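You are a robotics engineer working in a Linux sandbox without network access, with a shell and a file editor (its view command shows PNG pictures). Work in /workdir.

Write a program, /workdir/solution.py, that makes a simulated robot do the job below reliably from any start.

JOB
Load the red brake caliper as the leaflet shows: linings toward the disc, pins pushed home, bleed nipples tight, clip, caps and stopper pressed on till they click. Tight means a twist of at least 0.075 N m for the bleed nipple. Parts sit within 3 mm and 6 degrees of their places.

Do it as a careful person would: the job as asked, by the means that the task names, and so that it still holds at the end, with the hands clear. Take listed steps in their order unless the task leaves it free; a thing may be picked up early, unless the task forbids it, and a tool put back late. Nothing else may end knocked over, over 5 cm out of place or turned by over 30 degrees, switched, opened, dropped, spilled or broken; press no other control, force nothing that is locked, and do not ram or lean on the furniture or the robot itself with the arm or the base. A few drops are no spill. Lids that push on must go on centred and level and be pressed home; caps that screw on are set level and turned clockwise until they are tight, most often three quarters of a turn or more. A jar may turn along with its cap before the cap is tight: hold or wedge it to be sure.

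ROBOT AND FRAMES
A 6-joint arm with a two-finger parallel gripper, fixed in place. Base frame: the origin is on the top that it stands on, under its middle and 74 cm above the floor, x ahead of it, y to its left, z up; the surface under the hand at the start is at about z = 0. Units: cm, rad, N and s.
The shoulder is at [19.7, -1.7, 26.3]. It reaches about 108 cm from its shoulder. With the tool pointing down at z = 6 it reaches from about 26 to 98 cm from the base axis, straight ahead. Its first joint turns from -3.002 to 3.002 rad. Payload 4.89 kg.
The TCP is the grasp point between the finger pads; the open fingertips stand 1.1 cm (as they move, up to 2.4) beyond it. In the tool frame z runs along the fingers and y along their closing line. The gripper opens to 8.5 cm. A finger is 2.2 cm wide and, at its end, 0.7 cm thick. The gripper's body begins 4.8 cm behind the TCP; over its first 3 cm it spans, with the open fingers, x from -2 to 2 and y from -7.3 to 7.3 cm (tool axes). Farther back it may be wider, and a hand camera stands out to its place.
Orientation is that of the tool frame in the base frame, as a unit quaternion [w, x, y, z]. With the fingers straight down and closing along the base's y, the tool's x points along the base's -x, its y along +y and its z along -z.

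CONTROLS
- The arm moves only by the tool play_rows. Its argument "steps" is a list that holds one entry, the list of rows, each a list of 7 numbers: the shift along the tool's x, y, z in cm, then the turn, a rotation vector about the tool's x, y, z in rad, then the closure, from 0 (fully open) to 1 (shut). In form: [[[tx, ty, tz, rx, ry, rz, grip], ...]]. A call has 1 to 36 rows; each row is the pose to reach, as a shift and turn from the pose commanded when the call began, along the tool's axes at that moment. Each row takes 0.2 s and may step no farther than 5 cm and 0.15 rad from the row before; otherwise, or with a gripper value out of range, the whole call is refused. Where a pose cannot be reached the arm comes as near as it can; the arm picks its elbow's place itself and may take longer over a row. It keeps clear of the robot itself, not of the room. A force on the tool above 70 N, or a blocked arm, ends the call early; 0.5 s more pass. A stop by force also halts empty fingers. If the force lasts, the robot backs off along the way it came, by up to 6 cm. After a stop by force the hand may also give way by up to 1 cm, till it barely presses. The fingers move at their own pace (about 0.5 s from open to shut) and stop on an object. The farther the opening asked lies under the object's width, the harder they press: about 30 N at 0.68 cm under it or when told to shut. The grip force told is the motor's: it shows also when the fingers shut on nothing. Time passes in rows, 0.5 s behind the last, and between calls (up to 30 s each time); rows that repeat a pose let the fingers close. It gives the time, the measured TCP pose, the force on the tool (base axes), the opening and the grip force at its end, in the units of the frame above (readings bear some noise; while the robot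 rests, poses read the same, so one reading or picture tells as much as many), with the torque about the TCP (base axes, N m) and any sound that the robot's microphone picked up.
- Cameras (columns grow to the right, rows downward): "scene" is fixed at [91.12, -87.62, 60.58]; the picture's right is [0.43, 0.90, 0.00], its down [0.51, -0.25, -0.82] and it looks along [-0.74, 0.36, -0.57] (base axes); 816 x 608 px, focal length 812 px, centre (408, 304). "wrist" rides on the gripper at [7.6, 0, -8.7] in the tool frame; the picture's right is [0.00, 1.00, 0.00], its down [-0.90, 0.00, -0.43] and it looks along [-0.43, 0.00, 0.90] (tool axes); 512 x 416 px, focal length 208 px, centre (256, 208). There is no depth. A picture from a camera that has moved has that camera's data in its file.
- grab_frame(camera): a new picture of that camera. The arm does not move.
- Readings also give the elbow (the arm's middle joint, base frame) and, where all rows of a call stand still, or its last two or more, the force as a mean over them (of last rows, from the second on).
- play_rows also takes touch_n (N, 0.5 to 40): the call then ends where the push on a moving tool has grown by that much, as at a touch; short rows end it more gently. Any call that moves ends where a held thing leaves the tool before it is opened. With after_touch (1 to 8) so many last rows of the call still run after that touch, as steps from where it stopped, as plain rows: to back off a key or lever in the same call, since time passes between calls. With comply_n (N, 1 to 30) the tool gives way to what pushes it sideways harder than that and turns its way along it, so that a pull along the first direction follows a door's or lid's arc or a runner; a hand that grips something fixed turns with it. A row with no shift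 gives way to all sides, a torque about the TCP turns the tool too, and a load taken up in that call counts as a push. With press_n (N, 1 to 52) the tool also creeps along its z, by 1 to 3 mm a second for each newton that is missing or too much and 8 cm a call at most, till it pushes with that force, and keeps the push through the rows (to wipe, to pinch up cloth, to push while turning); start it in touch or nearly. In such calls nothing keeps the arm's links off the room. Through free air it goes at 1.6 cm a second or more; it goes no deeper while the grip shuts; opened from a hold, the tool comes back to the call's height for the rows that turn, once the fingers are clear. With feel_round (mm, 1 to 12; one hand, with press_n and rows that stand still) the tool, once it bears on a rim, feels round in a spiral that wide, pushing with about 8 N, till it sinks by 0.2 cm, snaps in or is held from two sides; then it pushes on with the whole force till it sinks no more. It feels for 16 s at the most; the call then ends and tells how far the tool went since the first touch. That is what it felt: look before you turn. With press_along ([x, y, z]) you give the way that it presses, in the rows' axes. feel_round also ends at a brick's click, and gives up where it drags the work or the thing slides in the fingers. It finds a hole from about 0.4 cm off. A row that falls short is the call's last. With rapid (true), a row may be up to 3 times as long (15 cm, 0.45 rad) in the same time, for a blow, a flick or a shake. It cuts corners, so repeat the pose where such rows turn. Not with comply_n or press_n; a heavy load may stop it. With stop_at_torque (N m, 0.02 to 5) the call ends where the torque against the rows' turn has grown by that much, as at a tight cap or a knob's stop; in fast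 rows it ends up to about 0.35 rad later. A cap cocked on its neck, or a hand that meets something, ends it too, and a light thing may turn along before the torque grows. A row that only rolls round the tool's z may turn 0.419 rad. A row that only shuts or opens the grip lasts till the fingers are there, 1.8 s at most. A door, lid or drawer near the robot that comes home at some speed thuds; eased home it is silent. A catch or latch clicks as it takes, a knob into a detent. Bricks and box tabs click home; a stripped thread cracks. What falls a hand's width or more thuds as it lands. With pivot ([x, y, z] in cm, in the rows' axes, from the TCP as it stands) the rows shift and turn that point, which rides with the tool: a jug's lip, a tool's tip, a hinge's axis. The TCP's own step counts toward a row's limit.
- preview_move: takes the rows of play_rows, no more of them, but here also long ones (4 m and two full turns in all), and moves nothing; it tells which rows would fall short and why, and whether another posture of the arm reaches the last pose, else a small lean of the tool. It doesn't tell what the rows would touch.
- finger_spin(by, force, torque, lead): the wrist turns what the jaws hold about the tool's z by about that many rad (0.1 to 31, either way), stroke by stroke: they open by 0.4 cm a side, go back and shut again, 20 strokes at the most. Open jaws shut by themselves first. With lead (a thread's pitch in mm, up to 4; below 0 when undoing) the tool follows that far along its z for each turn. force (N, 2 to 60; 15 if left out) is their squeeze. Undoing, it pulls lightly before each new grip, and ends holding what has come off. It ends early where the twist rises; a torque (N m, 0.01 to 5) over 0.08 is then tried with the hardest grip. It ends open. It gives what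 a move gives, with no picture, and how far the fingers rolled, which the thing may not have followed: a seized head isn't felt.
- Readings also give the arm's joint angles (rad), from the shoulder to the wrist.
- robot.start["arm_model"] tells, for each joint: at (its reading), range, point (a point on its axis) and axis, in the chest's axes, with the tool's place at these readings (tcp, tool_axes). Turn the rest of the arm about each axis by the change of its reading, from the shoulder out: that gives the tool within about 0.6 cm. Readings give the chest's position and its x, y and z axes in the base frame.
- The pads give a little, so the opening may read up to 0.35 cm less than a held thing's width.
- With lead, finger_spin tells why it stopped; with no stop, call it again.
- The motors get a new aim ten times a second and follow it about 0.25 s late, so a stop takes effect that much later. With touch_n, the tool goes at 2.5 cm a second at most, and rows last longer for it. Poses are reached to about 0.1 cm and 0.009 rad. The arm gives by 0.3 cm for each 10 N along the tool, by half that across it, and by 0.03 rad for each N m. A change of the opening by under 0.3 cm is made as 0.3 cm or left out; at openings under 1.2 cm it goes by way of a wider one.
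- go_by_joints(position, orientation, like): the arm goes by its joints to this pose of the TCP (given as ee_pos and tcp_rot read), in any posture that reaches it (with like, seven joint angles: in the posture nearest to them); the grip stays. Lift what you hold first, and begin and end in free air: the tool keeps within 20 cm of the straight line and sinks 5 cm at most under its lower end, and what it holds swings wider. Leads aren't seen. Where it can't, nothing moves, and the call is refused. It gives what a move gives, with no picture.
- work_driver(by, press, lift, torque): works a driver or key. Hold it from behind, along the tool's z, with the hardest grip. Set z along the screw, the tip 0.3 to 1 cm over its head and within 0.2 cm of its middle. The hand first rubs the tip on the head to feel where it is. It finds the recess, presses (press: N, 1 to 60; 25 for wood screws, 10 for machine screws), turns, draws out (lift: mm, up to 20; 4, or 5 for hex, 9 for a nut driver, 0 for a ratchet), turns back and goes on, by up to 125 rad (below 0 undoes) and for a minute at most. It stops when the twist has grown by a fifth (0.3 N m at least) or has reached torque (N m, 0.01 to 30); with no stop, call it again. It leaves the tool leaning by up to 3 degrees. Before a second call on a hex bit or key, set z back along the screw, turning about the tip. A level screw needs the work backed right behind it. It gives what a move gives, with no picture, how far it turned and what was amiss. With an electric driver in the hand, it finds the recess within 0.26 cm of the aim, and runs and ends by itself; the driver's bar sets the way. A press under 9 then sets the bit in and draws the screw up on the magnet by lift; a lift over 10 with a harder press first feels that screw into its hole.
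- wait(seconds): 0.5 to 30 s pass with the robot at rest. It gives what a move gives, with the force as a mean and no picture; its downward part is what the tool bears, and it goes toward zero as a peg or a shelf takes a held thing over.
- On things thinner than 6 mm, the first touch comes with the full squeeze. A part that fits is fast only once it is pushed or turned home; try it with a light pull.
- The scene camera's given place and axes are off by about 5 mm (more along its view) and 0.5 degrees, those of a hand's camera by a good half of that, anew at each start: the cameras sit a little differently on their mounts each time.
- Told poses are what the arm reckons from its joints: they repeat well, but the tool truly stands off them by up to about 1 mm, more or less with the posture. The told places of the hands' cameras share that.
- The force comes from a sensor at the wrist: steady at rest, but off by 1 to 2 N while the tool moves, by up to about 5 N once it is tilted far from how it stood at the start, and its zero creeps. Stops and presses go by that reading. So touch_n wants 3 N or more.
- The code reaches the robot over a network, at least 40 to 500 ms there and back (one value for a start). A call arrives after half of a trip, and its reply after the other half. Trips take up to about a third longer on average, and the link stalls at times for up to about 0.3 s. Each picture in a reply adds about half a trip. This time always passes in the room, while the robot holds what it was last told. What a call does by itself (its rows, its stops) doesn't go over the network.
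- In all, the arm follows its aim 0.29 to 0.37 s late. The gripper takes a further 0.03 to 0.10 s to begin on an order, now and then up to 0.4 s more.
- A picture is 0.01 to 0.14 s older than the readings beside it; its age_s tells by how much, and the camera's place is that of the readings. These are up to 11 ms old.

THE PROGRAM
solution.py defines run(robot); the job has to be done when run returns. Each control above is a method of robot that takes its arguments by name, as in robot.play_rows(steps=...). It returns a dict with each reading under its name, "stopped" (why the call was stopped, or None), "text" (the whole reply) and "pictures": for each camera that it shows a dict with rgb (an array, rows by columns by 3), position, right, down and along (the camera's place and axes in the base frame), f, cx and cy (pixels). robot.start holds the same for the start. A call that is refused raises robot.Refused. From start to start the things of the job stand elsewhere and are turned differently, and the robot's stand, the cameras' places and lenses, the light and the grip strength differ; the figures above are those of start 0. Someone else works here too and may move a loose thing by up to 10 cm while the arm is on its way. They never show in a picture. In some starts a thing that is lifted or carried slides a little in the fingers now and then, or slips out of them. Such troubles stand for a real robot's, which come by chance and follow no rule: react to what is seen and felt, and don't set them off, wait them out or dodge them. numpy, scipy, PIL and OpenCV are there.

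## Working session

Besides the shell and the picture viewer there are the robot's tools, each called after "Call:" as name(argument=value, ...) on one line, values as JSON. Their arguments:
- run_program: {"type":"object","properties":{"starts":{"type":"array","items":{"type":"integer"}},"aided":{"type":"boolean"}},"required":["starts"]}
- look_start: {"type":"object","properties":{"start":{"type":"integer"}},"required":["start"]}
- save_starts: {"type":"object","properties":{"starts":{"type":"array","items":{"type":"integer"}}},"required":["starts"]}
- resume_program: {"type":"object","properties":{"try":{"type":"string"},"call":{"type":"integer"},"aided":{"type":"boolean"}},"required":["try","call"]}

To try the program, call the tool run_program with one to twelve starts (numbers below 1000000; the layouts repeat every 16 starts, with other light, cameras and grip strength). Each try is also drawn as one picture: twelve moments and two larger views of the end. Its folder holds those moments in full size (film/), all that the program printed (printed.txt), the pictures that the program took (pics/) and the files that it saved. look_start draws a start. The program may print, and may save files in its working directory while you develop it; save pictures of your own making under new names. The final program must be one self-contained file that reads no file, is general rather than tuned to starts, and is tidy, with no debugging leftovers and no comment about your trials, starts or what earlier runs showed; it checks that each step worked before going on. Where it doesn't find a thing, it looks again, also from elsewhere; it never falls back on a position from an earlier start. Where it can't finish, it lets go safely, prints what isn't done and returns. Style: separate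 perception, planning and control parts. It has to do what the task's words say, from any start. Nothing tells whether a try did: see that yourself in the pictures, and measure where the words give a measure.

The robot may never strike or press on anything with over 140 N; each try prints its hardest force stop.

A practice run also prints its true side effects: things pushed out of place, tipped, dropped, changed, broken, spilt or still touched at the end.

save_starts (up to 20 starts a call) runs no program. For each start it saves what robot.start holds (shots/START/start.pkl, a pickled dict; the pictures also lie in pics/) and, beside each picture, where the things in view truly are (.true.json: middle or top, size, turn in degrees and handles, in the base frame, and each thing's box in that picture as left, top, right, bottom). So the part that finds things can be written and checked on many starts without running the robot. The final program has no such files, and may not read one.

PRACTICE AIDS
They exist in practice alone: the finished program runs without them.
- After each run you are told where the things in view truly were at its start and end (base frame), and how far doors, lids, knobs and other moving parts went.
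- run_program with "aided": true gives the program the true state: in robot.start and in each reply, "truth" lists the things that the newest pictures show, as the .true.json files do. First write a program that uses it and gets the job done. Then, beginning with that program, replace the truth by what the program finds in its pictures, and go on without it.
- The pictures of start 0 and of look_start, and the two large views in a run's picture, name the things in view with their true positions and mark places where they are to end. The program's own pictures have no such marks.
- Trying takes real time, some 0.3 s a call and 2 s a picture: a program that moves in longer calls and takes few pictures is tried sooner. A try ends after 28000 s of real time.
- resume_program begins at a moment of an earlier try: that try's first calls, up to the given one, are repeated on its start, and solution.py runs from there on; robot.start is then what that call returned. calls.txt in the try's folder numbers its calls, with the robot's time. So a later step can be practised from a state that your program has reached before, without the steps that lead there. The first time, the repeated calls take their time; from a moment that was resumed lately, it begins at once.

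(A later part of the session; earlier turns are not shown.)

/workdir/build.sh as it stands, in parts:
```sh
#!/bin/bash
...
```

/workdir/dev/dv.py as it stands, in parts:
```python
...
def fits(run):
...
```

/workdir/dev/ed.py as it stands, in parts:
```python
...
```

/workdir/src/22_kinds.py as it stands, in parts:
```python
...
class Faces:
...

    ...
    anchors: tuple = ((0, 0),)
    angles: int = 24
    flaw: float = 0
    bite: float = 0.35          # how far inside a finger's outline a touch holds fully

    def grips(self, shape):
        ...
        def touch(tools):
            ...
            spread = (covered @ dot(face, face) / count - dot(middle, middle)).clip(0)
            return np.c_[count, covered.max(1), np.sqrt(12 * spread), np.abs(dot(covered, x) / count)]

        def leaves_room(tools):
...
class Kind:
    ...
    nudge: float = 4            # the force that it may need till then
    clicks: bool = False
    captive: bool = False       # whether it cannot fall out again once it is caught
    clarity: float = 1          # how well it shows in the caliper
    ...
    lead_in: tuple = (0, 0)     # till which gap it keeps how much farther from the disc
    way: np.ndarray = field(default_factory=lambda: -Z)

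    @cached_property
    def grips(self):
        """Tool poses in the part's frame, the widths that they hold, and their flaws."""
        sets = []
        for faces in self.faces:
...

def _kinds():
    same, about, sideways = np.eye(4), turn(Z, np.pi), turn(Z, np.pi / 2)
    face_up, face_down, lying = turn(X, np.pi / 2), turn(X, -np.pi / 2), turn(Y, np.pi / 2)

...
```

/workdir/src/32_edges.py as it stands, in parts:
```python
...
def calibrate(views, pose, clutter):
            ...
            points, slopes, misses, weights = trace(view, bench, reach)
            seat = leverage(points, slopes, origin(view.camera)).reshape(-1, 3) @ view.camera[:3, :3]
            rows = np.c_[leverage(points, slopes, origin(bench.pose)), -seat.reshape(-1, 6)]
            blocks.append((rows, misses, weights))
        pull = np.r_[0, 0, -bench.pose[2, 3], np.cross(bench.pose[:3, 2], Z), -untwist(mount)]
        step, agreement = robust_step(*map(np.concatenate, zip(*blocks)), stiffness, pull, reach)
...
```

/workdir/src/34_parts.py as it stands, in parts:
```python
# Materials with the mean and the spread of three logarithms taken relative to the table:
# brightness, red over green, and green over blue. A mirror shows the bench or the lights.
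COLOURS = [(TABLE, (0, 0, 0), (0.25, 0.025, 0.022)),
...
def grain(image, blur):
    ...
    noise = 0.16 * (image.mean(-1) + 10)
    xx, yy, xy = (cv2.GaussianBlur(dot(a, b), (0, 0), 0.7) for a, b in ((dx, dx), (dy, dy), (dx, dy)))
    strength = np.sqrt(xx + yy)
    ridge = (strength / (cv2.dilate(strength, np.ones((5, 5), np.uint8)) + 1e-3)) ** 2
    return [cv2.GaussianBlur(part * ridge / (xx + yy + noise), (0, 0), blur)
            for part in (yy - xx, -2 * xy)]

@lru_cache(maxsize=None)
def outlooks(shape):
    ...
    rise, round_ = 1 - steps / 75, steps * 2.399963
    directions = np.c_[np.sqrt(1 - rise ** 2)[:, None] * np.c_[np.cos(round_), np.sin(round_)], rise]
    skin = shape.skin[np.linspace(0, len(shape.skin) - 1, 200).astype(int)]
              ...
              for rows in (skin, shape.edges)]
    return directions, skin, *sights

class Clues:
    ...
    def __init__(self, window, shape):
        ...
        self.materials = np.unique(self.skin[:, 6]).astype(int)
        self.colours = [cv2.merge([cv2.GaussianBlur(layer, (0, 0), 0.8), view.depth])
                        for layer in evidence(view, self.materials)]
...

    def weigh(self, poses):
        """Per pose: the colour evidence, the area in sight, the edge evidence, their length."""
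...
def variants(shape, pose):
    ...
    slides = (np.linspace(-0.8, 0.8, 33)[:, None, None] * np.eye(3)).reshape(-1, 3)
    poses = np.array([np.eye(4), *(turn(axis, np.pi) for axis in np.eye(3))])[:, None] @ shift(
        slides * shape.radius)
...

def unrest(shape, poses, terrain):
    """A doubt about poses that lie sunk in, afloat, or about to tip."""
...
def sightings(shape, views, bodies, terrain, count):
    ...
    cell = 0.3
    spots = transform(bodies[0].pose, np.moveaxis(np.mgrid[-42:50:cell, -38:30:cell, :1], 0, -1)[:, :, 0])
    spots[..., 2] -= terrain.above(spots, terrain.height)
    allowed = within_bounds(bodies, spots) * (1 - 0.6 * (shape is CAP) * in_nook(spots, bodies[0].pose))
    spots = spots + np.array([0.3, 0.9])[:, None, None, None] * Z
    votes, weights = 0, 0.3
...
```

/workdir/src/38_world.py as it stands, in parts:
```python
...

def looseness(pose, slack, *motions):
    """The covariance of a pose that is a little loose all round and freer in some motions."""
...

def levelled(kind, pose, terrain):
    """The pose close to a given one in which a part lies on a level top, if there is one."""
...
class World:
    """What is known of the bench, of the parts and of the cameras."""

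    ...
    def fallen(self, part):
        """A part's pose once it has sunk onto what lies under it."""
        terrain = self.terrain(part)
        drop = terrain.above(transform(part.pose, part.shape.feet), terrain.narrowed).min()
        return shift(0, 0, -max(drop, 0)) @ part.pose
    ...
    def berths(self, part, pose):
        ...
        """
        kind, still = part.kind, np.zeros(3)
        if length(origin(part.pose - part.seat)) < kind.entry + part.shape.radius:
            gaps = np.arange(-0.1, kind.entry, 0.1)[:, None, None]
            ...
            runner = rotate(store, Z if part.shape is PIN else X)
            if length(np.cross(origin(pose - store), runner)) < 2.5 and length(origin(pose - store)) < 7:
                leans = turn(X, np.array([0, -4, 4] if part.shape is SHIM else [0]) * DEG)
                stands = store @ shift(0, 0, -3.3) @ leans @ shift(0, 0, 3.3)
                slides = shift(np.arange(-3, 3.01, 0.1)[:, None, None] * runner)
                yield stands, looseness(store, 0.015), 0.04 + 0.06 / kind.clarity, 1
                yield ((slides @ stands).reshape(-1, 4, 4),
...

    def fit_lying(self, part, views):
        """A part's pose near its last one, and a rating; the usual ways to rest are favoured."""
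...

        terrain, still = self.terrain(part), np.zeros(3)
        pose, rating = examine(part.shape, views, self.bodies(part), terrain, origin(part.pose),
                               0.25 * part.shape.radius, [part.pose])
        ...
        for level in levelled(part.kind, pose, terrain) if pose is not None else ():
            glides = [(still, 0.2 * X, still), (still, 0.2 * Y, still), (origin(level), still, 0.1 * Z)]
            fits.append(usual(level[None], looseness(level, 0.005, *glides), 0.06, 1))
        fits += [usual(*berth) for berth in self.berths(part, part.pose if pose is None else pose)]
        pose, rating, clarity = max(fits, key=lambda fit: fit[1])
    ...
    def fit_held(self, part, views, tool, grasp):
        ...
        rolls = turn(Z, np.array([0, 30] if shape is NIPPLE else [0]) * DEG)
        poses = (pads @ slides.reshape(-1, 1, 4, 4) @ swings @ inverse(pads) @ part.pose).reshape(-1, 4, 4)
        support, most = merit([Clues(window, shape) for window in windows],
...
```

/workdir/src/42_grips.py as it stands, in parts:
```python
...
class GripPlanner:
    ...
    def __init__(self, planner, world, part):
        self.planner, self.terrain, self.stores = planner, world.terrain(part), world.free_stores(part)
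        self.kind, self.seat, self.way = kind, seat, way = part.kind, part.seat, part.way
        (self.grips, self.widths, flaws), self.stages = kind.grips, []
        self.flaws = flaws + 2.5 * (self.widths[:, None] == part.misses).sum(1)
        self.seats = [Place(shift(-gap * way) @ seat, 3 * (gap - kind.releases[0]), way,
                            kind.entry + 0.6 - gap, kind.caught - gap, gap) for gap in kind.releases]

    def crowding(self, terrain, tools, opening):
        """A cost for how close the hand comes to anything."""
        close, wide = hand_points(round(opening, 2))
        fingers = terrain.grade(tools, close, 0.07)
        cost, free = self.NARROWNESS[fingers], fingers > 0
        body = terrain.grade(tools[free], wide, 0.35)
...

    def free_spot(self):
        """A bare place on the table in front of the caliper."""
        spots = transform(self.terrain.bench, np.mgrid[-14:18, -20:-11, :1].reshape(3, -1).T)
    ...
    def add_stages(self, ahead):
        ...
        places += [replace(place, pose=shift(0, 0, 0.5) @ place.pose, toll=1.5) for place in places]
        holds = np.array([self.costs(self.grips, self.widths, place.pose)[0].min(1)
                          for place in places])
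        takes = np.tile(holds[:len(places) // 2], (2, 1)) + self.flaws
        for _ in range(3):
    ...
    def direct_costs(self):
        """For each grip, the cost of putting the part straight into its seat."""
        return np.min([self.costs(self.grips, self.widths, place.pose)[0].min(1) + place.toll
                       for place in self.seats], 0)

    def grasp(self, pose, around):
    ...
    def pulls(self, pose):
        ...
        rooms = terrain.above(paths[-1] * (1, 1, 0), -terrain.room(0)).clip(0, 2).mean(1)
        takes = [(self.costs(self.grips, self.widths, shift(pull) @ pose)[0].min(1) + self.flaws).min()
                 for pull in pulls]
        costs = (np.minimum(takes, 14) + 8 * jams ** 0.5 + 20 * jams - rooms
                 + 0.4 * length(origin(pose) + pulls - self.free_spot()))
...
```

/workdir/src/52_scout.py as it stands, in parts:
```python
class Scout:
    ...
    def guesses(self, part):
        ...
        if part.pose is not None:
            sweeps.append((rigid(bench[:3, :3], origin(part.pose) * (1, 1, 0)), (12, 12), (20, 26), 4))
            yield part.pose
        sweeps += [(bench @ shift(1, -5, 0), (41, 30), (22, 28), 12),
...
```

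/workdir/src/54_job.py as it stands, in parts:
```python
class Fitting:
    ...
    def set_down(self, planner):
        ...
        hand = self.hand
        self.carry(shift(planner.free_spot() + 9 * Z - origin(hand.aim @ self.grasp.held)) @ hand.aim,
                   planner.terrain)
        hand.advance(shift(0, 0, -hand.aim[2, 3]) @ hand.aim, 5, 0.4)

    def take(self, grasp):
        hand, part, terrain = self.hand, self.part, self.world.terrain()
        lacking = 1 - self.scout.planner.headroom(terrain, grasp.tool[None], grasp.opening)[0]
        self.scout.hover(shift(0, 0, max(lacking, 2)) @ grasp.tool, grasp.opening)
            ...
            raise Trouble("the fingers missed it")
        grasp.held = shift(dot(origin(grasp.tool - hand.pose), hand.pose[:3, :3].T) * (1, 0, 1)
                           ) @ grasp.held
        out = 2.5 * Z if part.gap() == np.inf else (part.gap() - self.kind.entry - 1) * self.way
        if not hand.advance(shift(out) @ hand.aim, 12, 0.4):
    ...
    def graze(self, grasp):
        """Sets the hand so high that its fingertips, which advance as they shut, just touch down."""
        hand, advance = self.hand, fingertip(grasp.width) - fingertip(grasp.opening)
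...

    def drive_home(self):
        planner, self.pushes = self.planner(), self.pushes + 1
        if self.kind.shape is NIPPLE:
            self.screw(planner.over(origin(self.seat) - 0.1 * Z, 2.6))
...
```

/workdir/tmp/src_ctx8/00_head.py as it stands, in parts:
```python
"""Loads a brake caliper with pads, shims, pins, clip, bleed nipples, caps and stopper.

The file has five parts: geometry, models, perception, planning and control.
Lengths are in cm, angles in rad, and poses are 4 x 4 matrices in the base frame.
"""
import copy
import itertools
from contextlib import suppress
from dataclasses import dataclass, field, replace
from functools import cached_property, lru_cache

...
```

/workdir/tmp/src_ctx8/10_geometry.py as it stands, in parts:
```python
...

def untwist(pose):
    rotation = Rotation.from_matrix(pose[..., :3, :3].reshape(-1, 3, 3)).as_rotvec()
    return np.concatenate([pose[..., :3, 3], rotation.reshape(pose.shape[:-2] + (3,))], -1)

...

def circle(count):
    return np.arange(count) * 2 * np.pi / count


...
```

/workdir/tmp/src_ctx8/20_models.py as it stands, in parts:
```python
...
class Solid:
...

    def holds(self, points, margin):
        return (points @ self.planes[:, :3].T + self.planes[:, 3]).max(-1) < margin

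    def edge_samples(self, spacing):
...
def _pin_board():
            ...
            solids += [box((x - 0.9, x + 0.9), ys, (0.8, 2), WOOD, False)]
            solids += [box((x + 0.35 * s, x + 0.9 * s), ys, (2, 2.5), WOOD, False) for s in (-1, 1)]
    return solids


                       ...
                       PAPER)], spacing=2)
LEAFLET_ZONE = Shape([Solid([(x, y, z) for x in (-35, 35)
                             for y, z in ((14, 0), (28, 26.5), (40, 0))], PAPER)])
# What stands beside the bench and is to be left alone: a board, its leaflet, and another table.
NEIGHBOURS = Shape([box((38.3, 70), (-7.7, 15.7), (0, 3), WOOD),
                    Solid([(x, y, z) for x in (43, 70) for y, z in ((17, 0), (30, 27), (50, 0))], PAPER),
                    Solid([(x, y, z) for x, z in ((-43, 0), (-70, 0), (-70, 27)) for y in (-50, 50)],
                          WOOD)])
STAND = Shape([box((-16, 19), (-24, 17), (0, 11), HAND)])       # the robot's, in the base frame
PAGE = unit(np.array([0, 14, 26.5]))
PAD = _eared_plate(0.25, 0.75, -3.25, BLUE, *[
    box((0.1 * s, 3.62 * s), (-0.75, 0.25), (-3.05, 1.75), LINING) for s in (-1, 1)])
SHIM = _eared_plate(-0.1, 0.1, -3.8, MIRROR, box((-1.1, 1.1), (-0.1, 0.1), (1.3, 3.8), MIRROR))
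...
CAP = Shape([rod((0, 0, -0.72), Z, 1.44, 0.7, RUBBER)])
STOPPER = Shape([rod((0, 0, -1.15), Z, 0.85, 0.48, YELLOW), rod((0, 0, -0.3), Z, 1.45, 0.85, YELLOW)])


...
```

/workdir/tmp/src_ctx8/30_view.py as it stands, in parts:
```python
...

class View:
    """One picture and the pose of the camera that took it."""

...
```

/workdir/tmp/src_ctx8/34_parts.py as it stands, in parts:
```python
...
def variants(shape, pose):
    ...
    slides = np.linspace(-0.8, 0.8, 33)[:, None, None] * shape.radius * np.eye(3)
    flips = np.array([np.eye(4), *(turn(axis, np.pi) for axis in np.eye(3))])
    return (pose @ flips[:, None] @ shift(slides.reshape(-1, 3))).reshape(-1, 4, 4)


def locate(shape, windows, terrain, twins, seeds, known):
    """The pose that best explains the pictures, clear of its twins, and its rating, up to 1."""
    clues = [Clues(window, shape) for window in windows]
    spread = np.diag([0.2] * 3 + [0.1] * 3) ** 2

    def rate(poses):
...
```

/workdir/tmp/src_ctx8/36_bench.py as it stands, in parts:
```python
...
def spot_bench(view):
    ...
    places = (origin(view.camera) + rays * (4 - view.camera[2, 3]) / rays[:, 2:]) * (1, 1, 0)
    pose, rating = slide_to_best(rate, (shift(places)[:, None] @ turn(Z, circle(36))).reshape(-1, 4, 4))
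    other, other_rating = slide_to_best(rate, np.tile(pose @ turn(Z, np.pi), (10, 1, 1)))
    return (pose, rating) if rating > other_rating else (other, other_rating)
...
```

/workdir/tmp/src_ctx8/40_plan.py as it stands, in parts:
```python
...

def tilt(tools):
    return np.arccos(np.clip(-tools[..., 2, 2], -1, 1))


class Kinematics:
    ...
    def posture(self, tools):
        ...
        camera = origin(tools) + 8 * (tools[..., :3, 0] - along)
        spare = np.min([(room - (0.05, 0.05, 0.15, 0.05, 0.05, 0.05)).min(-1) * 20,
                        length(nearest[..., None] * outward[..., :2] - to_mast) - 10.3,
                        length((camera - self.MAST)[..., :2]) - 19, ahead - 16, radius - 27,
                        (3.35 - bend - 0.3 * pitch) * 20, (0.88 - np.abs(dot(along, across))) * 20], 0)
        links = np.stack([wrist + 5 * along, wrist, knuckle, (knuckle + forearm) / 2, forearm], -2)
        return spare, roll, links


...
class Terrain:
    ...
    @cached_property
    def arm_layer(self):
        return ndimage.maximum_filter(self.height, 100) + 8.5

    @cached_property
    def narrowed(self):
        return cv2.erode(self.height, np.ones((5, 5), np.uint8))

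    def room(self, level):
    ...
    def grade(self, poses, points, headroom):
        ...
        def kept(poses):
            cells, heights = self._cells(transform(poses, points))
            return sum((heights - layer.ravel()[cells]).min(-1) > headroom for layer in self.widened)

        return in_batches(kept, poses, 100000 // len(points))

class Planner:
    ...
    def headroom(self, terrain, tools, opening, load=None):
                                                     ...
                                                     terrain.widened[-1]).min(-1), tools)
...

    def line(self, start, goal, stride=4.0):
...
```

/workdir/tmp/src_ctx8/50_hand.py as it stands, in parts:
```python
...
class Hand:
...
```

View /workdir/runs/033_start118/film.png

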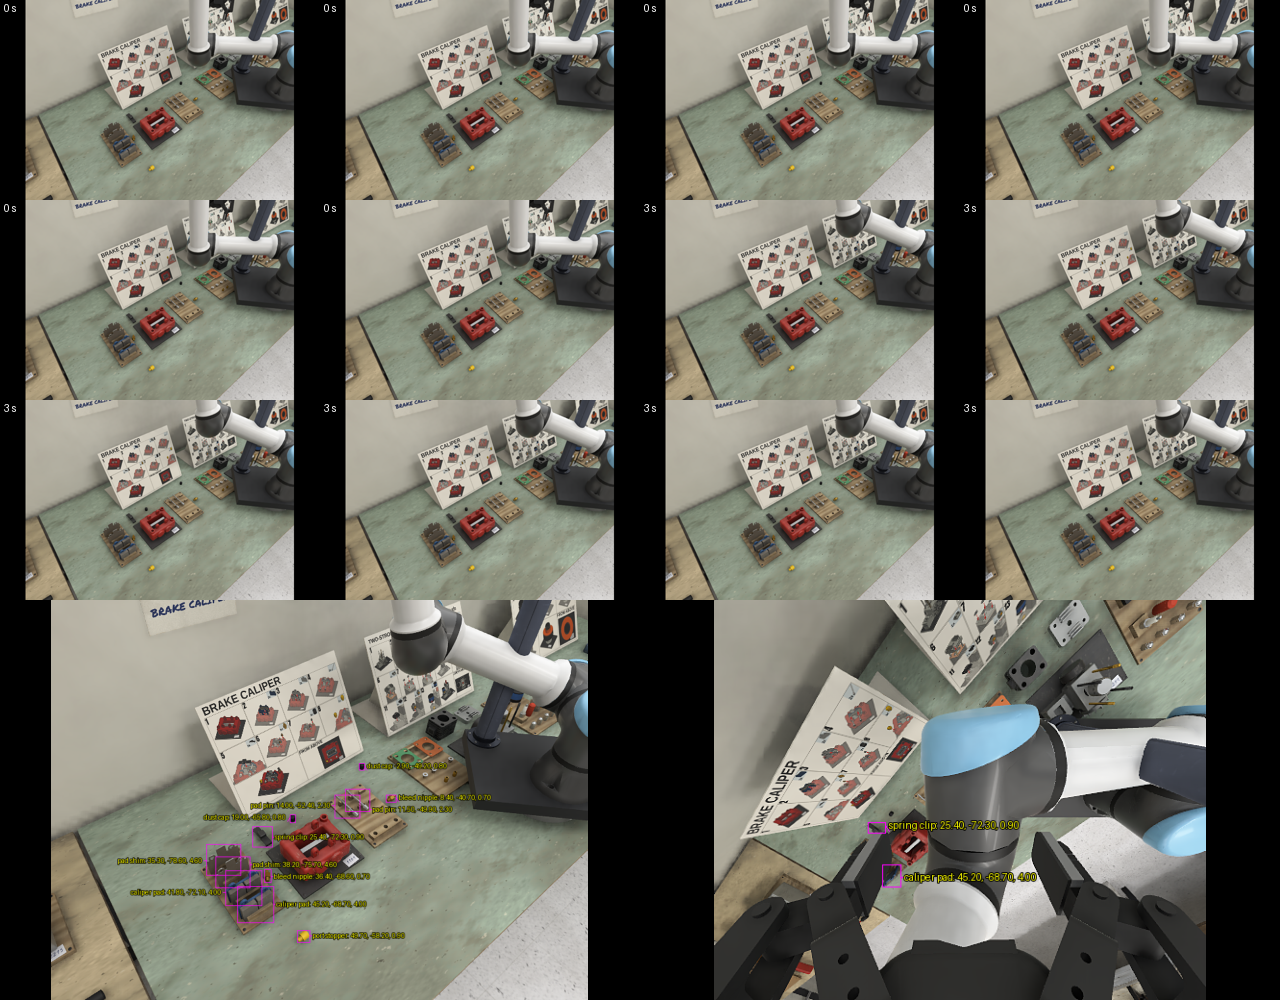

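```bash
cd /workdir; tail -c 900 dev/e9.py; for r in 025_start57 024_start57 024_start41 023_start57; do echo == $r; head -c 1800 runs/$r/log.txt; done
```

```text
d[1])
            if nxt in seen or nxt[1]<0 or (nxt,d) in tried: continue
            tried.add((nxt,d)); path=seen[c]; path=path[len(path)%2::2][:-1]+path[-1:] if len(path)>24 else path
            ray=[(c[0]+k*d[0],c[1]+k*d[1]) for k in range(1,min(12,36-len(path))+1)]; ray=[r for r in ray if r[1]>=0]
            if not ray: continue
            n+=1; o=robot.preview_move(steps=[[r+[0] for r in untwist(inverse(hand.pose)@np.array([pose(x) for x in path+ray])).tolist()]]); f=o.get('would fall short')
            good=len(ray) if f is None else int(f[f.index('(row ')+5:].split(':')[0])-1-len(path)
            for k in range(max(good,0)):
                if ray[k] not in seen: seen[ray[k]]=path+ray[:k+1]; todo.append(ray[k])
    log(n,len(todo))
    for j in sorted({c[1] for c in seen}): r=[c[0] for c in seen if c[1]==j]; log('%.2f: %.2f..%.2f'%(q0[1]+.05*j,s+.025*min(r),s+.025*max(r)))
== 025_start57
[1.642, -1.634, 0.0, 1.503, -0.134, 1.571, 1.641]
98 0
-1.63: 1.64..1.74
-1.58: 1.64..1.74
-1.53: 1.64..1.74
-1.48: 1.64..1.72
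-1.43: 1.64..1.74
-1.38: 1.64..1.74
-1.33: 1.64..1.74
-1.28: 1.64..1.74
-1.23: 1.64..1.74
-1.18: 1.64..1.74
-1.13: 1.64..1.77
-1.08: 1.64..1.77
-1.03: 1.64..1.77
-0.98: 1.64..1.79
-0.93: 1.64..1.79
-0.88: 1.64..1.79
-0.83: 1.64..1.82
-0.78: 1.64..1.82
-0.73: 1.64..1.84
-0.68: 1.72..1.87
-0.63: 1.79..1.87
-0.58: 1.87..1.89
== 024_start57
[1.642, -1.634, 0.0, 1.503, -0.134, 1.571, 1.641]
[ 1.64 -1.44  1.23] [ 1.64 -1.44  1.23] None [ -4. -41.  46.] ok
[ 1.64 -1.25  0.95] [ 1.64 -1.25  0.95] None [ -4. -43.  53.] ok
[ 1.31 -1.25  0.95] [ 1.64 -1.25  0.95] None [ -4. -43.  53.] NO it found no way there; nothing moved
[ 0.99 -1.25  0.95] [ 1.64 -1.25  0.95] None [ -4. -43.  53.] NO it found no way there; nothing moved
== 024_start41
[1.424, -1.632, 0.0, 1.463, -0.168, 1.571, 1.422]
[ 1.42 -1.44  1.21] [ 1.42 -1.44  1.2 ] None [-13. -39.  46.] ok
[ 1.42 -1.25  0.95] [ 1.42 -1.25  0.95] None [-13. -40.  53.] ok
[ 1.07 -1.25  0.95] [ 1.07 -1.25  0.95] None [-26. -30.  53.] ok
[ 0.71 -1.25  0.95] [ 0.71 -1.25  0.95] None [-35. -17.  53.] ok
[ 0.36 -1.25  0.95] [ 0.35 -1.25  0.95] None [-38.  -2.  53.] ok
[ 0.   -1.25  0.95] [ 0.   -1.25  0.95] None [-36.  13.  53.] ok
[ 0.   -1.02  1.06] [ 0.   -1.02  1.06] None [-19.  13.  63.] ok
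[ 0.   -0.79  1.17] [ 0.01 -0.79  1.17] None [ 0. 13. 68.] ok
[ 0.   -0.56  1.28] [ 0.   -0.56  1.28] None [19. 13. 68.] ok
[ 0.   -0.33  1.39] [ 0.   -0.33  1.39] None [36. 13. 61.] ok
[ 0.  -0.1  1.5] [ 0.  -0.1  1.5] None [50. 13. 51.] ok
== 023_start57
[1.642, -1.634, 0.0, 1.503, -0.134, 1.571, 1.641]
[[2.9, -1.63, 1.5, -0.13, 1.57]] FAIL [ 1.75 -1.63  1.5  -0.13  1.57] [ -1. -39.  38.] (row 3: the arm would meet the robot's body; short by 0.3 cm and 0.017 rad; anot
[[0.0, -1.63, 1.5, -0.13, 1.57]] FAIL [ 1.6  -1.63  1.5  -0.13  1.57] [ -6. -38.  38.] (row 1: the arm would meet the robot's body; short by 1.7 cm and 0.035 rad; anot
[[1.64, -1.2, 0.9, -0.3, 1.57], [2.9, -1.2, 0.9, -0.3, 1.57]] FAIL [ 1.76 -1.2   0.9  -0.3   1.57] [  1. -43.  55.] (row 14: the arm would meet the robot's body; short by 0.6 cm and 0.017 rad; ano
[[1.64, -1.2, 0.9, -0.3, 1.57], [0.0, -1.2, 0.9, -0.3, 1.57]] FAIL [ 1.62 -1.2   0.9  -0.3   1.57] [ -5. -42.  55.] (row 10: the arm would meet the robot's body; short by 1.1 cm and 0.017 rad; ano
[[1.64, -0.9, 0.4, -0.5, 1.57], [2.9, -0.9, 0.4, -0.5, 1.57]] FAIL [ 1.85 -0.9   0.4  -0.5   1.57] [  5. -44.  63.] (row 20: the arm would meet the robot's body; short by 2.1 cm and 0.052 rad; ano
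[[1.64, -0.9, 0.4, -0.5, 1.57], [0.0, -0.9, 0.4, -0.5, 1.57]] FAIL [ 1.6  -0.9   0.4  -0.5   1.57] [ -6. -42.  63.] (row 15: the arm would meet the robot's body; short by 1.7 cm and 0.035 rad; ano
[[1.64, -1.2, 0.4, -0.8, 1.57], [1.64, -1.2, 0.4, -0.8, 1.57], [1.64, -0.3, 0.4, 0.1, 1.57]] FAIL [ 1.64 -0.69  0.4  -0.29  1.57] [ -5. -29.  72.] (row 29: the arm would meet the robot's body; short by 2.2 cm and 0.0 rad; no cl
[[1.64, -1.2, 0.4, -0.8, 1.57], [1.64, -1.2, 0.4, -0.8, 0.6], [1.64, -0.3, 0.4, 0.1, 0.6]] FAIL [ 1.64 -0.71  0.4  -0.31  0.6 ] [-25. -32.  82.] (row 31: the arm would meet the robot's body; short by 0.6 cm and 0.0 rad; anoth
[[1.64, -1.2, 0.4, -0.8, 1.57], [1.64, -1.2, 0.4, -0.8, 2.5], [1.64, -0.3, 0.4, 0.1, 2.5]] FAIL [ 1.64 -1.2   0.4  -0.8   2.01] [  7. -58.  47.] (row 19: the arm would meet
```

```bash
cd /workdir; cp -r src tmp/src_ctx10a; awk 'length>100{print FILENAME":"FNR": "length}' src/*.py | sed 's/src\///' | tr '\n' ' '; for f in src/*.py; do printf "%s:" $f; tail -c 3 $f | od -An -c; done; python3 -m pycodestyle --version; python3 -m pyflakes --version; grep -n '#' src/*.py | grep -v '====' | cut -c1-150 | wc -l
```

```text
20_models.py:162: 105 20_models.py:163: 101 20_models.py:179: 102 22_kinds.py:36: 102 32_edges.py:85: 101 34_parts.py:54: 102 34_parts.py:66: 101 34_parts.py:68: 102 34_parts.py:83: 103 34_parts.py:84: 104 34_parts.py:88: 101 34_parts.py:181: 111 34_parts.py:283: 106 34_parts.py:285: 104 36_bench.py:37: 104 38_world.py:153: 105 38_world.py:159: 101 38_world.py:172: 104 38_world.py:191: 107 38_world.py:197: 103 38_world.py:201: 102 40_plan.py:77: 103 40_plan.py:165: 101 40_plan.py:190: 101 42_grips.py:31: 103 42_grips.py:36: 101 42_grips.py:138: 103 50_hand.py:128: 101 52_scout.py:164: 103 54_job.py:109: 102 54_job.py:139: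 101 src/00_head.py:  \n  \n  \n
src/10_geometry.py:  \n  \n  \n
src/20_models.py:  \n  \n  \n
src/22_kinds.py:  \n  \n  \n
src/30_view.py:  \n  \n  \n
src/32_edges.py:  \n  \n  \n
src/34_parts.py:  \n  \n  \n
src/36_bench.py:  \n  \n  \n
src/38_world.py:   )  \n  \n
src/40_plan.py:  \n  \n  \n
src/42_grips.py:  \n  \n  \n
src/50_hand.py:  \n  \n  \n
src/52_scout.py:  \n  \n  \n
src/54_job.py:   (   )  \n
41
python3.13: No module named pycodestyle
python3.13: No module named pyflakes
```

```bash
cd /workdir; ./build.sh; cd dev; python3 replay.py 011_start33 x >/dev/null 2>&1; cp ../tmp/f/log.txt ../tmp/log_before.txt; cat > _e.py <<'EOF'
from ed import *
between('00','"""Loads a brake','import copy','''"""Loads a brake caliper with pads, shims, pins, clip, bleed nipples, caps and stopper.

The bench and the parts are found by fitting their shapes to the pictures. Each part is then
looked at closely, taken with a grip that suits both where it lies and where it goes, felt into
its seat, driven home and checked; a part that has moved or fallen is sought again.

The file has five parts: geometry, models, perception, planning and control.
Lengths are in cm, angles in rad, and poses are 4 x 4 matrices in the base frame.
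"""
''')
sub('10','''def untwist(pose):
''','''def untwist(pose):
    """The shift and the rotation vector of each pose."""
''')
sub('10','''def circle(count):
''','''def circle(count):
    """Angles spread evenly over a full turn."""
''')
sub('20','''    def holds(self, points, margin):
''','''    def holds(self, points, margin):
        """Which points lie within the solid, grown by a margin."""
''')
sub('20','''    @cached_property
    def skin(self):
''','''    @cached_property
    def skin(self):
        """Samples of the faces that lie open."""
''')
between('20','NEIGHBOURS = Shape','PAD = _eared','''NEIGHBOURS = Shape([
    box((38.3, 70), (-7.7, 15.7), (0, 3), WOOD),
    Solid([(x, y, z) for x in (43, 70) for y, z in ((17, 0), (30, 27), (50, 0))], PAPER),
    Solid([(x, y, z) for x, z in ((-43, 0), (-70, 0), (-70, 27)) for y in (-50, 50)], WOOD)])
STAND = Shape([box((-16, 19), (-24, 17), (0, 11), HAND)])       # the robot's, in the base frame
PAGE = unit(np.array([0, 14, 26.5]))                            # the way up the leaflet's page

''')
sub('20','''LEAFLET_ZONE = Shape''','''# Where the leaflet may stand as long as it has not been seen.
LEAFLET_ZONE = Shape''')
sub('20','''STOPPER = Shape([rod((0, 0, -1.15), Z, 0.85, 0.48, YELLOW), rod((0, 0, -0.3), Z, 1.45, 0.85, YELLOW)])''',
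'''STOPPER = Shape([rod((0, 0, -1.15), Z, 0.85, 0.48, YELLOW),
                 rod((0, 0, -0.3), Z, 1.45, 0.85, YELLOW)])''')
sub('20','''            solids += [box((x + 0.35 * s, x + 0.9 * s), ys, (2, 2.5), WOOD, False) for s in (-1, 1)]
''','''            solids += [box((x + 0.35 * s, x + 0.9 * s), ys, (2, 2.5), WOOD, False)
                       for s in (-1, 1)]
''')
sub('22','''            return np.c_[count, covered.max(1), np.sqrt(12 * spread), np.abs(dot(covered, x) / count)]
''','''            aside = np.abs(dot(covered, x) / count)
            return np.c_[count, covered.max(1), np.sqrt(12 * spread), aside]
''')
sub('22','''    flaw: float = 0
''','''    flaw: float = 0             # how much worse this is than the best way to take the part
''')
sub('22','''    angles: int = 24
''','''    angles: int = 24            # from how many sides the fingers may come
''')
sub('22','''    clicks: bool = False
''','''    clicks: bool = False        # whether it can be heard to go home
''')
sub('22','''    way: np.ndarray = field(default_factory=lambda: -Z)
''','''    way: np.ndarray = field(default_factory=lambda: -Z)     # the way in, in the bench frame
''')
sub('22','''def _kinds():
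''','''def _kinds():
    """The kinds of parts, in the leaflet's order."""
''')
sub('32','''            seat = leverage(points, slopes, origin(view.camera)).reshape(-1, 3) @ view.camera[:3, :3]
            rows = np.c_[leverage(points, slopes, origin(bench.pose)), -seat.reshape(-1, 6)]
''','''            seat = leverage(points, slopes, origin(view.camera)).reshape(-1, 3)
            rows = np.c_[leverage(points, slopes, origin(bench.pose)),
                         -(seat @ view.camera[:3, :3]).reshape(-1, 6)]
''')
sub('34','''# brightness, red over green, and green over blue. A mirror shows the bench or the lights.''',
'''# brightness, red over green, and green over blue. A mirror shows the bench or the lights, and
# a rubber cap is darker inside.''')
sub('34','''    xx, yy, xy = (cv2.GaussianBlur(dot(a, b), (0, 0), 0.7) for a, b in ((dx, dx), (dy, dy), (dx, dy)))
''','''    xx, yy, xy = (blurred(dot(a, b), 0.7) for a, b in ((dx, dx), (dy, dy), (dx, dy)))
''')
between('34','''    return [cv2.GaussianBlur(part * ridge''','''@lru_cache''','''    return [blurred(part * ridge / (xx + yy + noise), blur) for part in (yy - xx, -2 * xy)]


''')
between('34','''    directions = np.c_[np.sqrt''','''    return directions, skin''','''    level = np.sqrt(1 - rise ** 2)
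    directions = np.c_[level * np.cos(round_), level * np.sin(round_), rise]
    skin = shape.skin[np.linspace(0, len(shape.skin) - 1, 200).astype(int)]
    sights = [np.array([~self_hidden(shape, eye, rows[:, :3]) for eye in 20 * directions])
              for rows in (skin, shape.edges)]
''')
between('34','''        self.colours = [cv2.merge''','''    def weigh''','''        self.colours = [cv2.merge([blurred(layer, 0.8), view.depth])
                        for layer in evidence(view, self.materials)]
        # The rim of the dark base plate is no evidence for the dark clip.
        rim = cv2.morphologyEx(np.uint8(view.material == PLATE), cv2.MORPH_GRADIENT, square(3))
        news = 1 - (shape is CLIP) * np.minimum(1.5 * blurred(rim, 1), 1)
        self.grain = cv2.merge([layer * news for layer in grain(view.tone, 0.8)] + [view.depth])

    def _project(self, local, points):
        points = np.c_[points, np.ones(len(points))]
        x, y, z = np.moveaxis(np.float32(local[:, :3] @ points.T), 1, 0)
        scale = np.float32(self.view.focal) / np.maximum(z, 1)
        return x * scale + float(self.view.centre[0]), y * scale + float(self.view.centre[1]), z

''')
between('34','''    poses = np.array([np.eye(4), *(turn(axis, np.pi)''','''def unrest''','''    flips = np.array([np.eye(4), *(turn(axis, np.pi) for axis in np.eye(3))])
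    poses = [flips[:, None] @ shift(slides * shape.radius)]
    if shape in (PAD, SHIM):
        slides = np.mgrid[-3:3:13j, :1, -3:3:13j].reshape(3, -1).T
        poses.append(shift(slides) @ turn(Y, circle(4))[:, None])
    return pose @ np.concatenate([some.reshape(-1, 4, 4) for some in poses])


''')
between('34','''    spots = transform(bodies[0].pose, np.moveaxis''','''    spots = spots + np.array([0.3''','''    grid = np.moveaxis(np.mgrid[-42:50:cell, -38:30:cell, :1], 0, -1)[:, :, 0]
    spots = transform(bodies[0].pose, grid)
    spots[..., 2] -= terrain.above(spots, terrain.height)
    allowed = within_bounds(bodies, spots)
    if shape is CAP:
        allowed = allowed * (1 - 0.6 * in_nook(spots, terrain.bench))
''')
sub('36','''    pose, rating = slide_to_best(rate, (shift(places)[:, None] @ turn(Z, circle(36))).reshape(-1, 4, 4))
''','''    poses = shift(places)[:, None] @ turn(Z, circle(36))
    pose, rating = slide_to_best(rate, poses.reshape(-1, 4, 4))
''')
sub('38','''            if length(np.cross(origin(pose - store), runner)) < 2.5 and length(origin(pose - store)) < 7:
''','''            offset = origin(pose - store)
            if length(np.cross(offset, runner)) < 2.5 and length(offset) < 7:
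''')
between('38','''                yield stands, looseness''','''    def fit_lying''','''                free = looseness(store, 0.015, glide(0.1 * runner))
                yield stands, looseness(store, 0.015), 0.04 + 0.06 / kind.clarity, 1
                yield (slides @ stands).reshape(-1, 4, 4), free, 0.06 / kind.clarity, 1

''')
sub('38','''        kind, still = part.kind, np.zeros(3)
''','''        kind = part.kind
''')
sub('38','''        terrain, still = self.terrain(part), np.zeros(3)
''','''        terrain = self.terrain(part)
''')
between('38','''            glides = [(still''','''        fits += [usual(*berth)''','''            free = looseness(level, 0.005, glide(0.2 * X), glide(0.2 * Y), swivel(level, 0.1 * Z))
            fits.append(usual(level[None], free, 0.06, 1))
''')
between('38','''def looseness(pose''','''def levelled''','''def glide(step):
    """A motion along a line, as a pivot, a shift and a turn."""
    return np.zeros(3), step, np.zeros(3)


def swivel(frame, axis):
    """A motion about an axis through the origin of a frame."""
    return origin(frame), np.zeros(3), axis


def looseness(pose, slack, *motions):
    """The covariance of a pose that is a little loose all round and freer in some motions."""
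    spread = np.diag([slack] * 3 + [slack / 3] * 3) ** 2
    for pivot, step, axis in motions:
        motion = np.r_[step + np.cross(axis, origin(pose) - pivot), axis]
        spread += np.outer(motion, motion)
    return spread


''')
between('38','''        poses = (pads @ slides.reshape''',None,'''        poses = pads @ slides.reshape(-1, 1, 4, 4) @ swings @ inverse(pads) @ part.pose
        poses = poses.reshape(-1, 4, 4)
        support, most = merit([Clues(window, shape) for window in windows],
                              (poses[:, None] @ rolls).reshape(-1, 4, 4))
        ratings = (support / most[0]).reshape(len(poses), -1).max(1)
        corners = transform(poses[[0, ratings.argmax()]], shape.corners)
        pixels = max(length(np.subtract(*view.project(corners)[0])).max() for view in windows)
        clearly = pixels > 3.6 and ratings.max() > max(ratings[0] + 0.12, 0.25)
        best = ratings.argmax() if clearly else 0
        if grasp.width < 4:
            return poses[best], ratings[best]
        across, closing, along = tool[:3, :3].T
        play = looseness(poses[best], 0.06, glide(0.2 * across), glide(0.2 * along),
                         swivel(pads, 0.06 * closing))
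        return best_fit(shape, windows, poses[best][None], play)


''')
between('40','''        spare = np.min([(room''','''        links = np.stack''','''        spare = np.min([
            (room - (0.05, 0.05, 0.15, 0.05, 0.05, 0.05)).min(-1) * 20,         # the joints' stops
            length(nearest[..., None] * outward[..., :2] - to_mast) - 10.3,     # arm and mast
            length((camera - self.MAST)[..., :2]) - 19,                         # camera and mast
            ahead - 16, radius - 27, (3.35 - bend - 0.3 * pitch) * 20,          # hand and arm
            (0.88 - np.abs(dot(along, across))) * 20], 0)                       # the wrist's lock
''')
sub('40','''            return sum((heights - layer.ravel()[cells]).min(-1) > headroom for layer in self.widened)
''','''            return sum((heights - layer.ravel()[cells]).min(-1) > headroom
                       for layer in self.widened)
''')
sub('40','''        return np.minimum(hand, terrain.above(self.arm.posture(tools)[2], terrain.arm_layer).min(-1))
''','''        links = self.arm.posture(tools)[2]
        return np.minimum(hand, terrain.above(links, terrain.arm_layer).min(-1))
''')
sub('40','''    @cached_property
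    def widened(self):
''','''    @cached_property
    def widened(self):
        """A layer for each of the margins."""
''')
sub('40','''    def arm_layer(self):
''','''    def arm_layer(self):
        """How high the axes of the arm's links have to stay."""
''')
sub('40','''    def narrowed(self):
''','''    def narrowed(self):
        """A layer that gives the benefit of the doubt at the edges of things."""
''')
sub('40','''def tilt(tools):
''','''def tilt(tools):
    """How far tools lean from pointing straight down."""
''')
between('42','''        self.planner, self.terrain, self.stores''','''    def crowding''','''        kind, seat, way = part.kind, part.seat, part.way
        self.planner, self.kind, self.seat, self.way = planner, kind, seat, way
        self.terrain, self.stores = world.terrain(part), world.free_stores(part)
        self.grips, self.widths, flaws = kind.grips
        self.flaws = flaws + 2.5 * (self.widths[:, None] == part.misses).sum(1)
        self.seats = [Place(shift(-gap * way) @ seat, 3 * (gap - kind.releases[0]), way,
                            kind.entry + 0.6 - gap, kind.caught - gap, gap)
                      for gap in kind.releases]
        self.stages = []

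''')
sub('42','''        takes = [(self.costs(self.grips, self.widths, shift(pull) @ pose)[0].min(1) + self.flaws).min()
                 for pull in pulls]
''','''        takes = [(self.grip_costs(shift(pull) @ pose) + self.flaws).min() for pull in pulls]
''')
sub('42','''        holds = np.array([self.costs(self.grips, self.widths, place.pose)[0].min(1)
                          for place in places])
''','''        holds = np.array([self.grip_costs(place.pose) for place in places])
''')
sub('42','''        return np.min([self.costs(self.grips, self.widths, place.pose)[0].min(1) + place.toll
                       for place in self.seats], 0)
''','''        return np.min([self.grip_costs(place.pose) + place.toll for place in self.seats], 0)
''')
sub('42','''    def free_spot(self):
''','''    def grip_costs(self, pose):
        """For each grip, the least cost of holding the part at a pose."""
        return self.costs(self.grips, self.widths, pose)[0].min(1)

    def free_spot(self):
''')
sub('50','''        """Screws in what lies between the jaws. Tells whether the torque came, and after how far."""''',
'''        """Screws in what is between the jaws. Tells whether the torque came, and the turn made."""''')
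sub('52','''            sweeps.append((rigid(bench[:3, :3], origin(part.pose) * (1, 1, 0)), (12, 12), (20, 26), 4))
''','''            place = rigid(bench[:3, :3], origin(part.pose) * (1, 1, 0))
            sweeps.append((place, (12, 12), (20, 26), 4))
''')
sub('54','''        self.carry(shift(planner.free_spot() + 9 * Z - origin(hand.aim @ self.grasp.held)) @ hand.aim,
                   planner.terrain)
''','''        across = planner.free_spot() + 9 * Z - origin(hand.aim @ self.grasp.held)
        self.carry(shift(across) @ hand.aim, planner.terrain)
''')
sub('54','''        """Sets the hand so high that its fingertips, which advance as they shut, just touch down."""''',
'''        """Sets the hand so high that its tips, which advance as they shut, just touch down."""''')
sub('54','''        grasp.held = shift(dot(origin(grasp.tool - hand.pose), hand.pose[:3, :3].T) * (1, 0, 1)
                           ) @ grasp.held
''','''        short = origin(grasp.tool - hand.pose) @ hand.pose[:3, :3]
        grasp.held = shift(short * (1, 0, 1)) @ grasp.held
''')
sub('54','''    def take(self, grasp):
''','''    def take(self, grasp):
        """Grips the part, if it is still there, and lifts it free."""
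''')
sub('54','''    def drive_home(self):
''','''    def drive_home(self):
        """Screws or pushes in a part that stands in its seat."""
''')
sub('30','''class View:
''','''def blurred(image, size):
    return cv2.GaussianBlur(np.float32(image), (0, 0), size)


def square(size):
    return np.ones((size, size), np.uint8)


class View:
''')
EOF
python3 _e.py; cd ..; grep -n 'GaussianBlur\|np.ones((.*np.uint8\|np.ones((3' src/*.py | cut -c1-160
```

```text
src/30_view.py:13:    return cv2.GaussianBlur(np.float32(image), (0, 0), size)
src/30_view.py:17:    return np.ones((size, size), np.uint8)
src/30_view.py:102:        self.depth = np.minimum(self.depth, cv2.erode(hand, np.ones((5, 5), np.uint8)))
src/30_view.py:103:        smooth = cv2.GaussianBlur(np.float32(self.rgb), (0, 0), 0.6)
src/30_view.py:105:        self.tone = grey + 2.5 * cv2.GaussianBlur(smooth - grey, (0, 0), 0.6)
src/34_parts.py:35:    smooth = cv2.GaussianBlur(np.float32(view.rgb), (0, 0), 0.8)
src/34_parts.py:46:        near = cv2.dilate(np.uint8(view.material == other), np.ones((5, 5), np.uint8))
src/34_parts.py:57:    ridge = (strength / (cv2.dilate(strength, np.ones((5, 5), np.uint8)) + 1e-3)) ** 2
src/36_bench.py:14:    red, green, blue = cv2.split(np.log(cv2.GaussianBlur(np.float32(view.rgb), (0, 0), 1) + 12))
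src/36_bench.py:18:    is_blue = cv2.dilate(np.uint8(is_blue), np.ones((7, 7), np.uint8))
src/36_bench.py:19:    masks = cv2.GaussianBlur(np.float32(np.dstack([is_red, is_wood, is_dark, is_blue])), (0, 0), 1)
src/40_plan.py:109:                self.bare = cv2.erode(self.height, np.ones((5, 5), np.uint8))
src/40_plan.py:150:        return cv2.erode(self.height, np.ones((5, 5), np.uint8))
```

```bash
cd /workdir; sed -i -E 's/np\.ones\(\(([357]), [357]\), np\.uint8\)/square(\1)/' src/*.py; cd dev; cat > _e.py <<'EOF'
from ed import *
sub('30','cv2.GaussianBlur(np.float32(self.rgb), (0, 0), 0.6)','blurred(self.rgb, 0.6)')
sub('30','cv2.GaussianBlur(smooth - grey, (0, 0), 0.6)','blurred(smooth - grey, 0.6)')
sub('34','''    smooth = cv2.GaussianBlur(np.float32(view.rgb), (0, 0), 0.8)
    red, green, blue = cv2.split(np.log(smooth / np.float32(view.table) + 0.08))''','''    red, green, blue = cv2.split(np.log(blurred(view.rgb, 0.8) / np.float32(view.table) + 0.08))''')
sub('36','cv2.GaussianBlur(np.float32(view.rgb), (0, 0), 1)','blurred(view.rgb, 1)')
sub('36','cv2.GaussianBlur(np.float32(np.dstack([is_red, is_wood, is_dark, is_blue])), (0, 0), 1)','blurred(np.dstack([is_red, is_wood, is_dark, is_blue]), 1)')
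import re
def head(prefix,title):
    import glob
    f=glob.glob(f'/workdir/src/{prefix}*')[0]; s=open(f).read()
    open(f,'w').write('# ---- '+title+' '+'-'*(80-len(title))+'\n\n'+s)
head('32','Edges'); head('34','Finding parts'); head('36','Finding the bench'); head('38','What is known')
head('22','Kinds of parts'); head('42','Grips and places'); head('52','Looking about'); head('54','Fitting the parts')
EOF
python3 _e.py; cd ..; awk 'length>100{print FILENAME":"FNR": "length}' src/*.py; ./build.sh; cd dev; python3 replay.py 011_start33 x >/dev/null 2>&1; diff ../tmp/f/log.txt ../tmp/log_before.txt | head -8
cat > _t.py <<'EOF'
import ast,re
s=''.join(open(f).read() for f in sorted(__import__('glob').glob('/workdir/src/*.py'))); t=ast.parse(s)
names=[n.name for n in ast.walk(t) if isinstance(n,(ast.FunctionDef,ast.ClassDef))]+[x.id for n in ast.walk(t) if isinstance(n,ast.Assign) for tg in n.targets for x in ast.walk(tg) if isinstance(x,ast.Name)]+[x.attr for n in ast.walk(t) if isinstance(n,ast.Assign) for tg in n.targets for x in ast.walk(tg) if isinstance(x,ast.Attribute)]
print('once:',[n for n in set(names) if len(re.findall(r'\b'+n+r'\b',s))<2])
for f in ast.walk(t):
    if isinstance(f,ast.FunctionDef):
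        st={x.id for x in ast.walk(f) if isinstance(x,ast.Name) and isinstance(x.ctx,ast.Store)}|{a.arg for a in f.args.args}; ld={x.id for x in ast.walk(f) if isinstance(x,ast.Name) and isinstance(x.ctx,ast.Load)}
        if st-ld-{'_','self'}: print(f.name,st-ld-{'_','self'})
EOF
python3 _t.py
```

```text
63c63
< END 595 t=822 cpu 92 rss 274
---
> END 595 t=822 cpu 90 rss 274
once: []
grips {'shape'}
```

```bash
cd /workdir; cat dev/chaos.py; cat dev/sm2.py; grep -h '!!' runs/03[13]_*/log.txt | sed -E 's/!! [0-9]+ //' | sort | uniq -c | sort -rn | head -20
```

```text
import os as _os
_seed=int(_os.getcwd().split('start')[-1]) if 'start' in _os.getcwd() else int(abs(_t.time()*1e3))%1000
_dice=np.random.default_rng(_seed+int(open('/workdir/tmp/chaos.txt').read().split()[0])); _dropped=set(); _CH=open('/workdir/tmp/chaos.txt').read().split()
_carry=Fitting.carry
def _drop(f,tool,terrain):
    i=f.world.parts.index(f.part)
    if i in _dropped or f.kind.name.split()[-1] not in _CH: return _carry(f,tool,terrain)
    _dropped.add(i); h=f.hand
    path=next(f.scout.planner.routes(terrain,h.aim,tool,round(h.opening,1),Body(f.kind.shape,f.grasp.held)))
    path=path[:max(int(len(path)*_dice.uniform(.05,.85)),2)]
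    h.play(path); g=h.aim@twist(np.r_[0,0,-1,_dice.normal(size=3)*.12]); h.glide(g)
    log(' ',_R.n,'CHAOS',f.kind.name,_b3(h.pose@f.grasp.held)); h.set_opening(OPEN); f.grasp=None
    raise Slipped('chaos')
Fitting.carry=_drop
def _run(robot):
    sc=Scout(Hand(robot),Planner(robot.start)); sc.unfold(); sc.survey(); log('seed',_seed)
    for p in [p for p in sc.world.parts if p.kind.name.split()[-1] in _CH or 'all' in _CH]:
        try: Fitting(sc,p).carry_out()
        except Trouble as e: print('GAVE UP',e); break
    sc.withdraw()
import sys,glob,re,itertools
for d in sorted(glob.glob(f'/workdir/runs/{sys.argv[1]}_start*'),key=lambda s:int(s.split('start')[1])):
    ev=[]
    for l in open(d+'/log.txt'):
        w=l.split()
        if w[0]=='HOME': ev.append(('%s'%w[-5][:3].upper(),w[-4]))
        elif w[0]=='!!':
            t=' '.join(w[2:]); t='GAVEUP' if 'GAVE' in t else 'STOP' if 'Stopped' in t else t.split(': ',1)[-1]
            for a,b in (('slipped','SLIP'),('no way','noway'),('moved','moved'),('missed','miss'),('met some','met'),('not get','reach'),('stuck','stuck'),('no longer','gone'),('not in its','noseat'),('stopped on','STOPPED'),('chaos','*')):
                if a in t: t=b
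            ev.append((t[:30],w[1]))
        elif w[0] in('CRASH','END'): ev.append((w[0],w[1]))
        elif len(w)>1 and w[1] in('DRAG','SET_DOWN'): ev.append((w[1].lower()[:4],w[0]))
        elif len(w)>2 and w[1]=='place' and 'gap None' in l: ev.append(('stage',w[0]))
    out=[]
    for k,g in itertools.groupby(ev,key=lambda e:e[0]):
        g=list(g); out.append(f'{k}{g[0][1]}'+(f'x{len(g)}' if len(g)>1 and k not in('PAD','SHI','PIN','NIP','CAP') else ''.join(','+e[1] for e in g[1:])))
    print('==',d.split('start')[1],' '.join(out)[:int(sys.argv[2]) if len(sys.argv)>2 else 500])
      2 pad: it slipped out of the fingers
      2 clip: it slipped out of the fingers
      2 cap: it has been moved
      1 stopper: it slipped out of the fingers
      1 stopper: it has been moved
      1 shim: it slipped out of the fingers
      1 shim: it is not in its seat
      1 shim: it has been moved
      1 clip: it has been moved
      1 bleed nipple: the fingers missed it
      1 Stopped: the arm cannot get clear of its mast: the robot refused a move: it found no way there; nothing moved. Not done: pad, shim, pin, clip, bleed nipple, cap, stopper
      1 Stopped: could not fit the shim. Not done: shim, shim, pin, pin, clip, bleed nipple, bleed nipple, cap, cap, stopper
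```

```bash
cd /workdir; echo "202 pad shim pin clip all" > tmp/chaos.txt; ./build.sh dev/chaos.py
```

```text
(no output)
```

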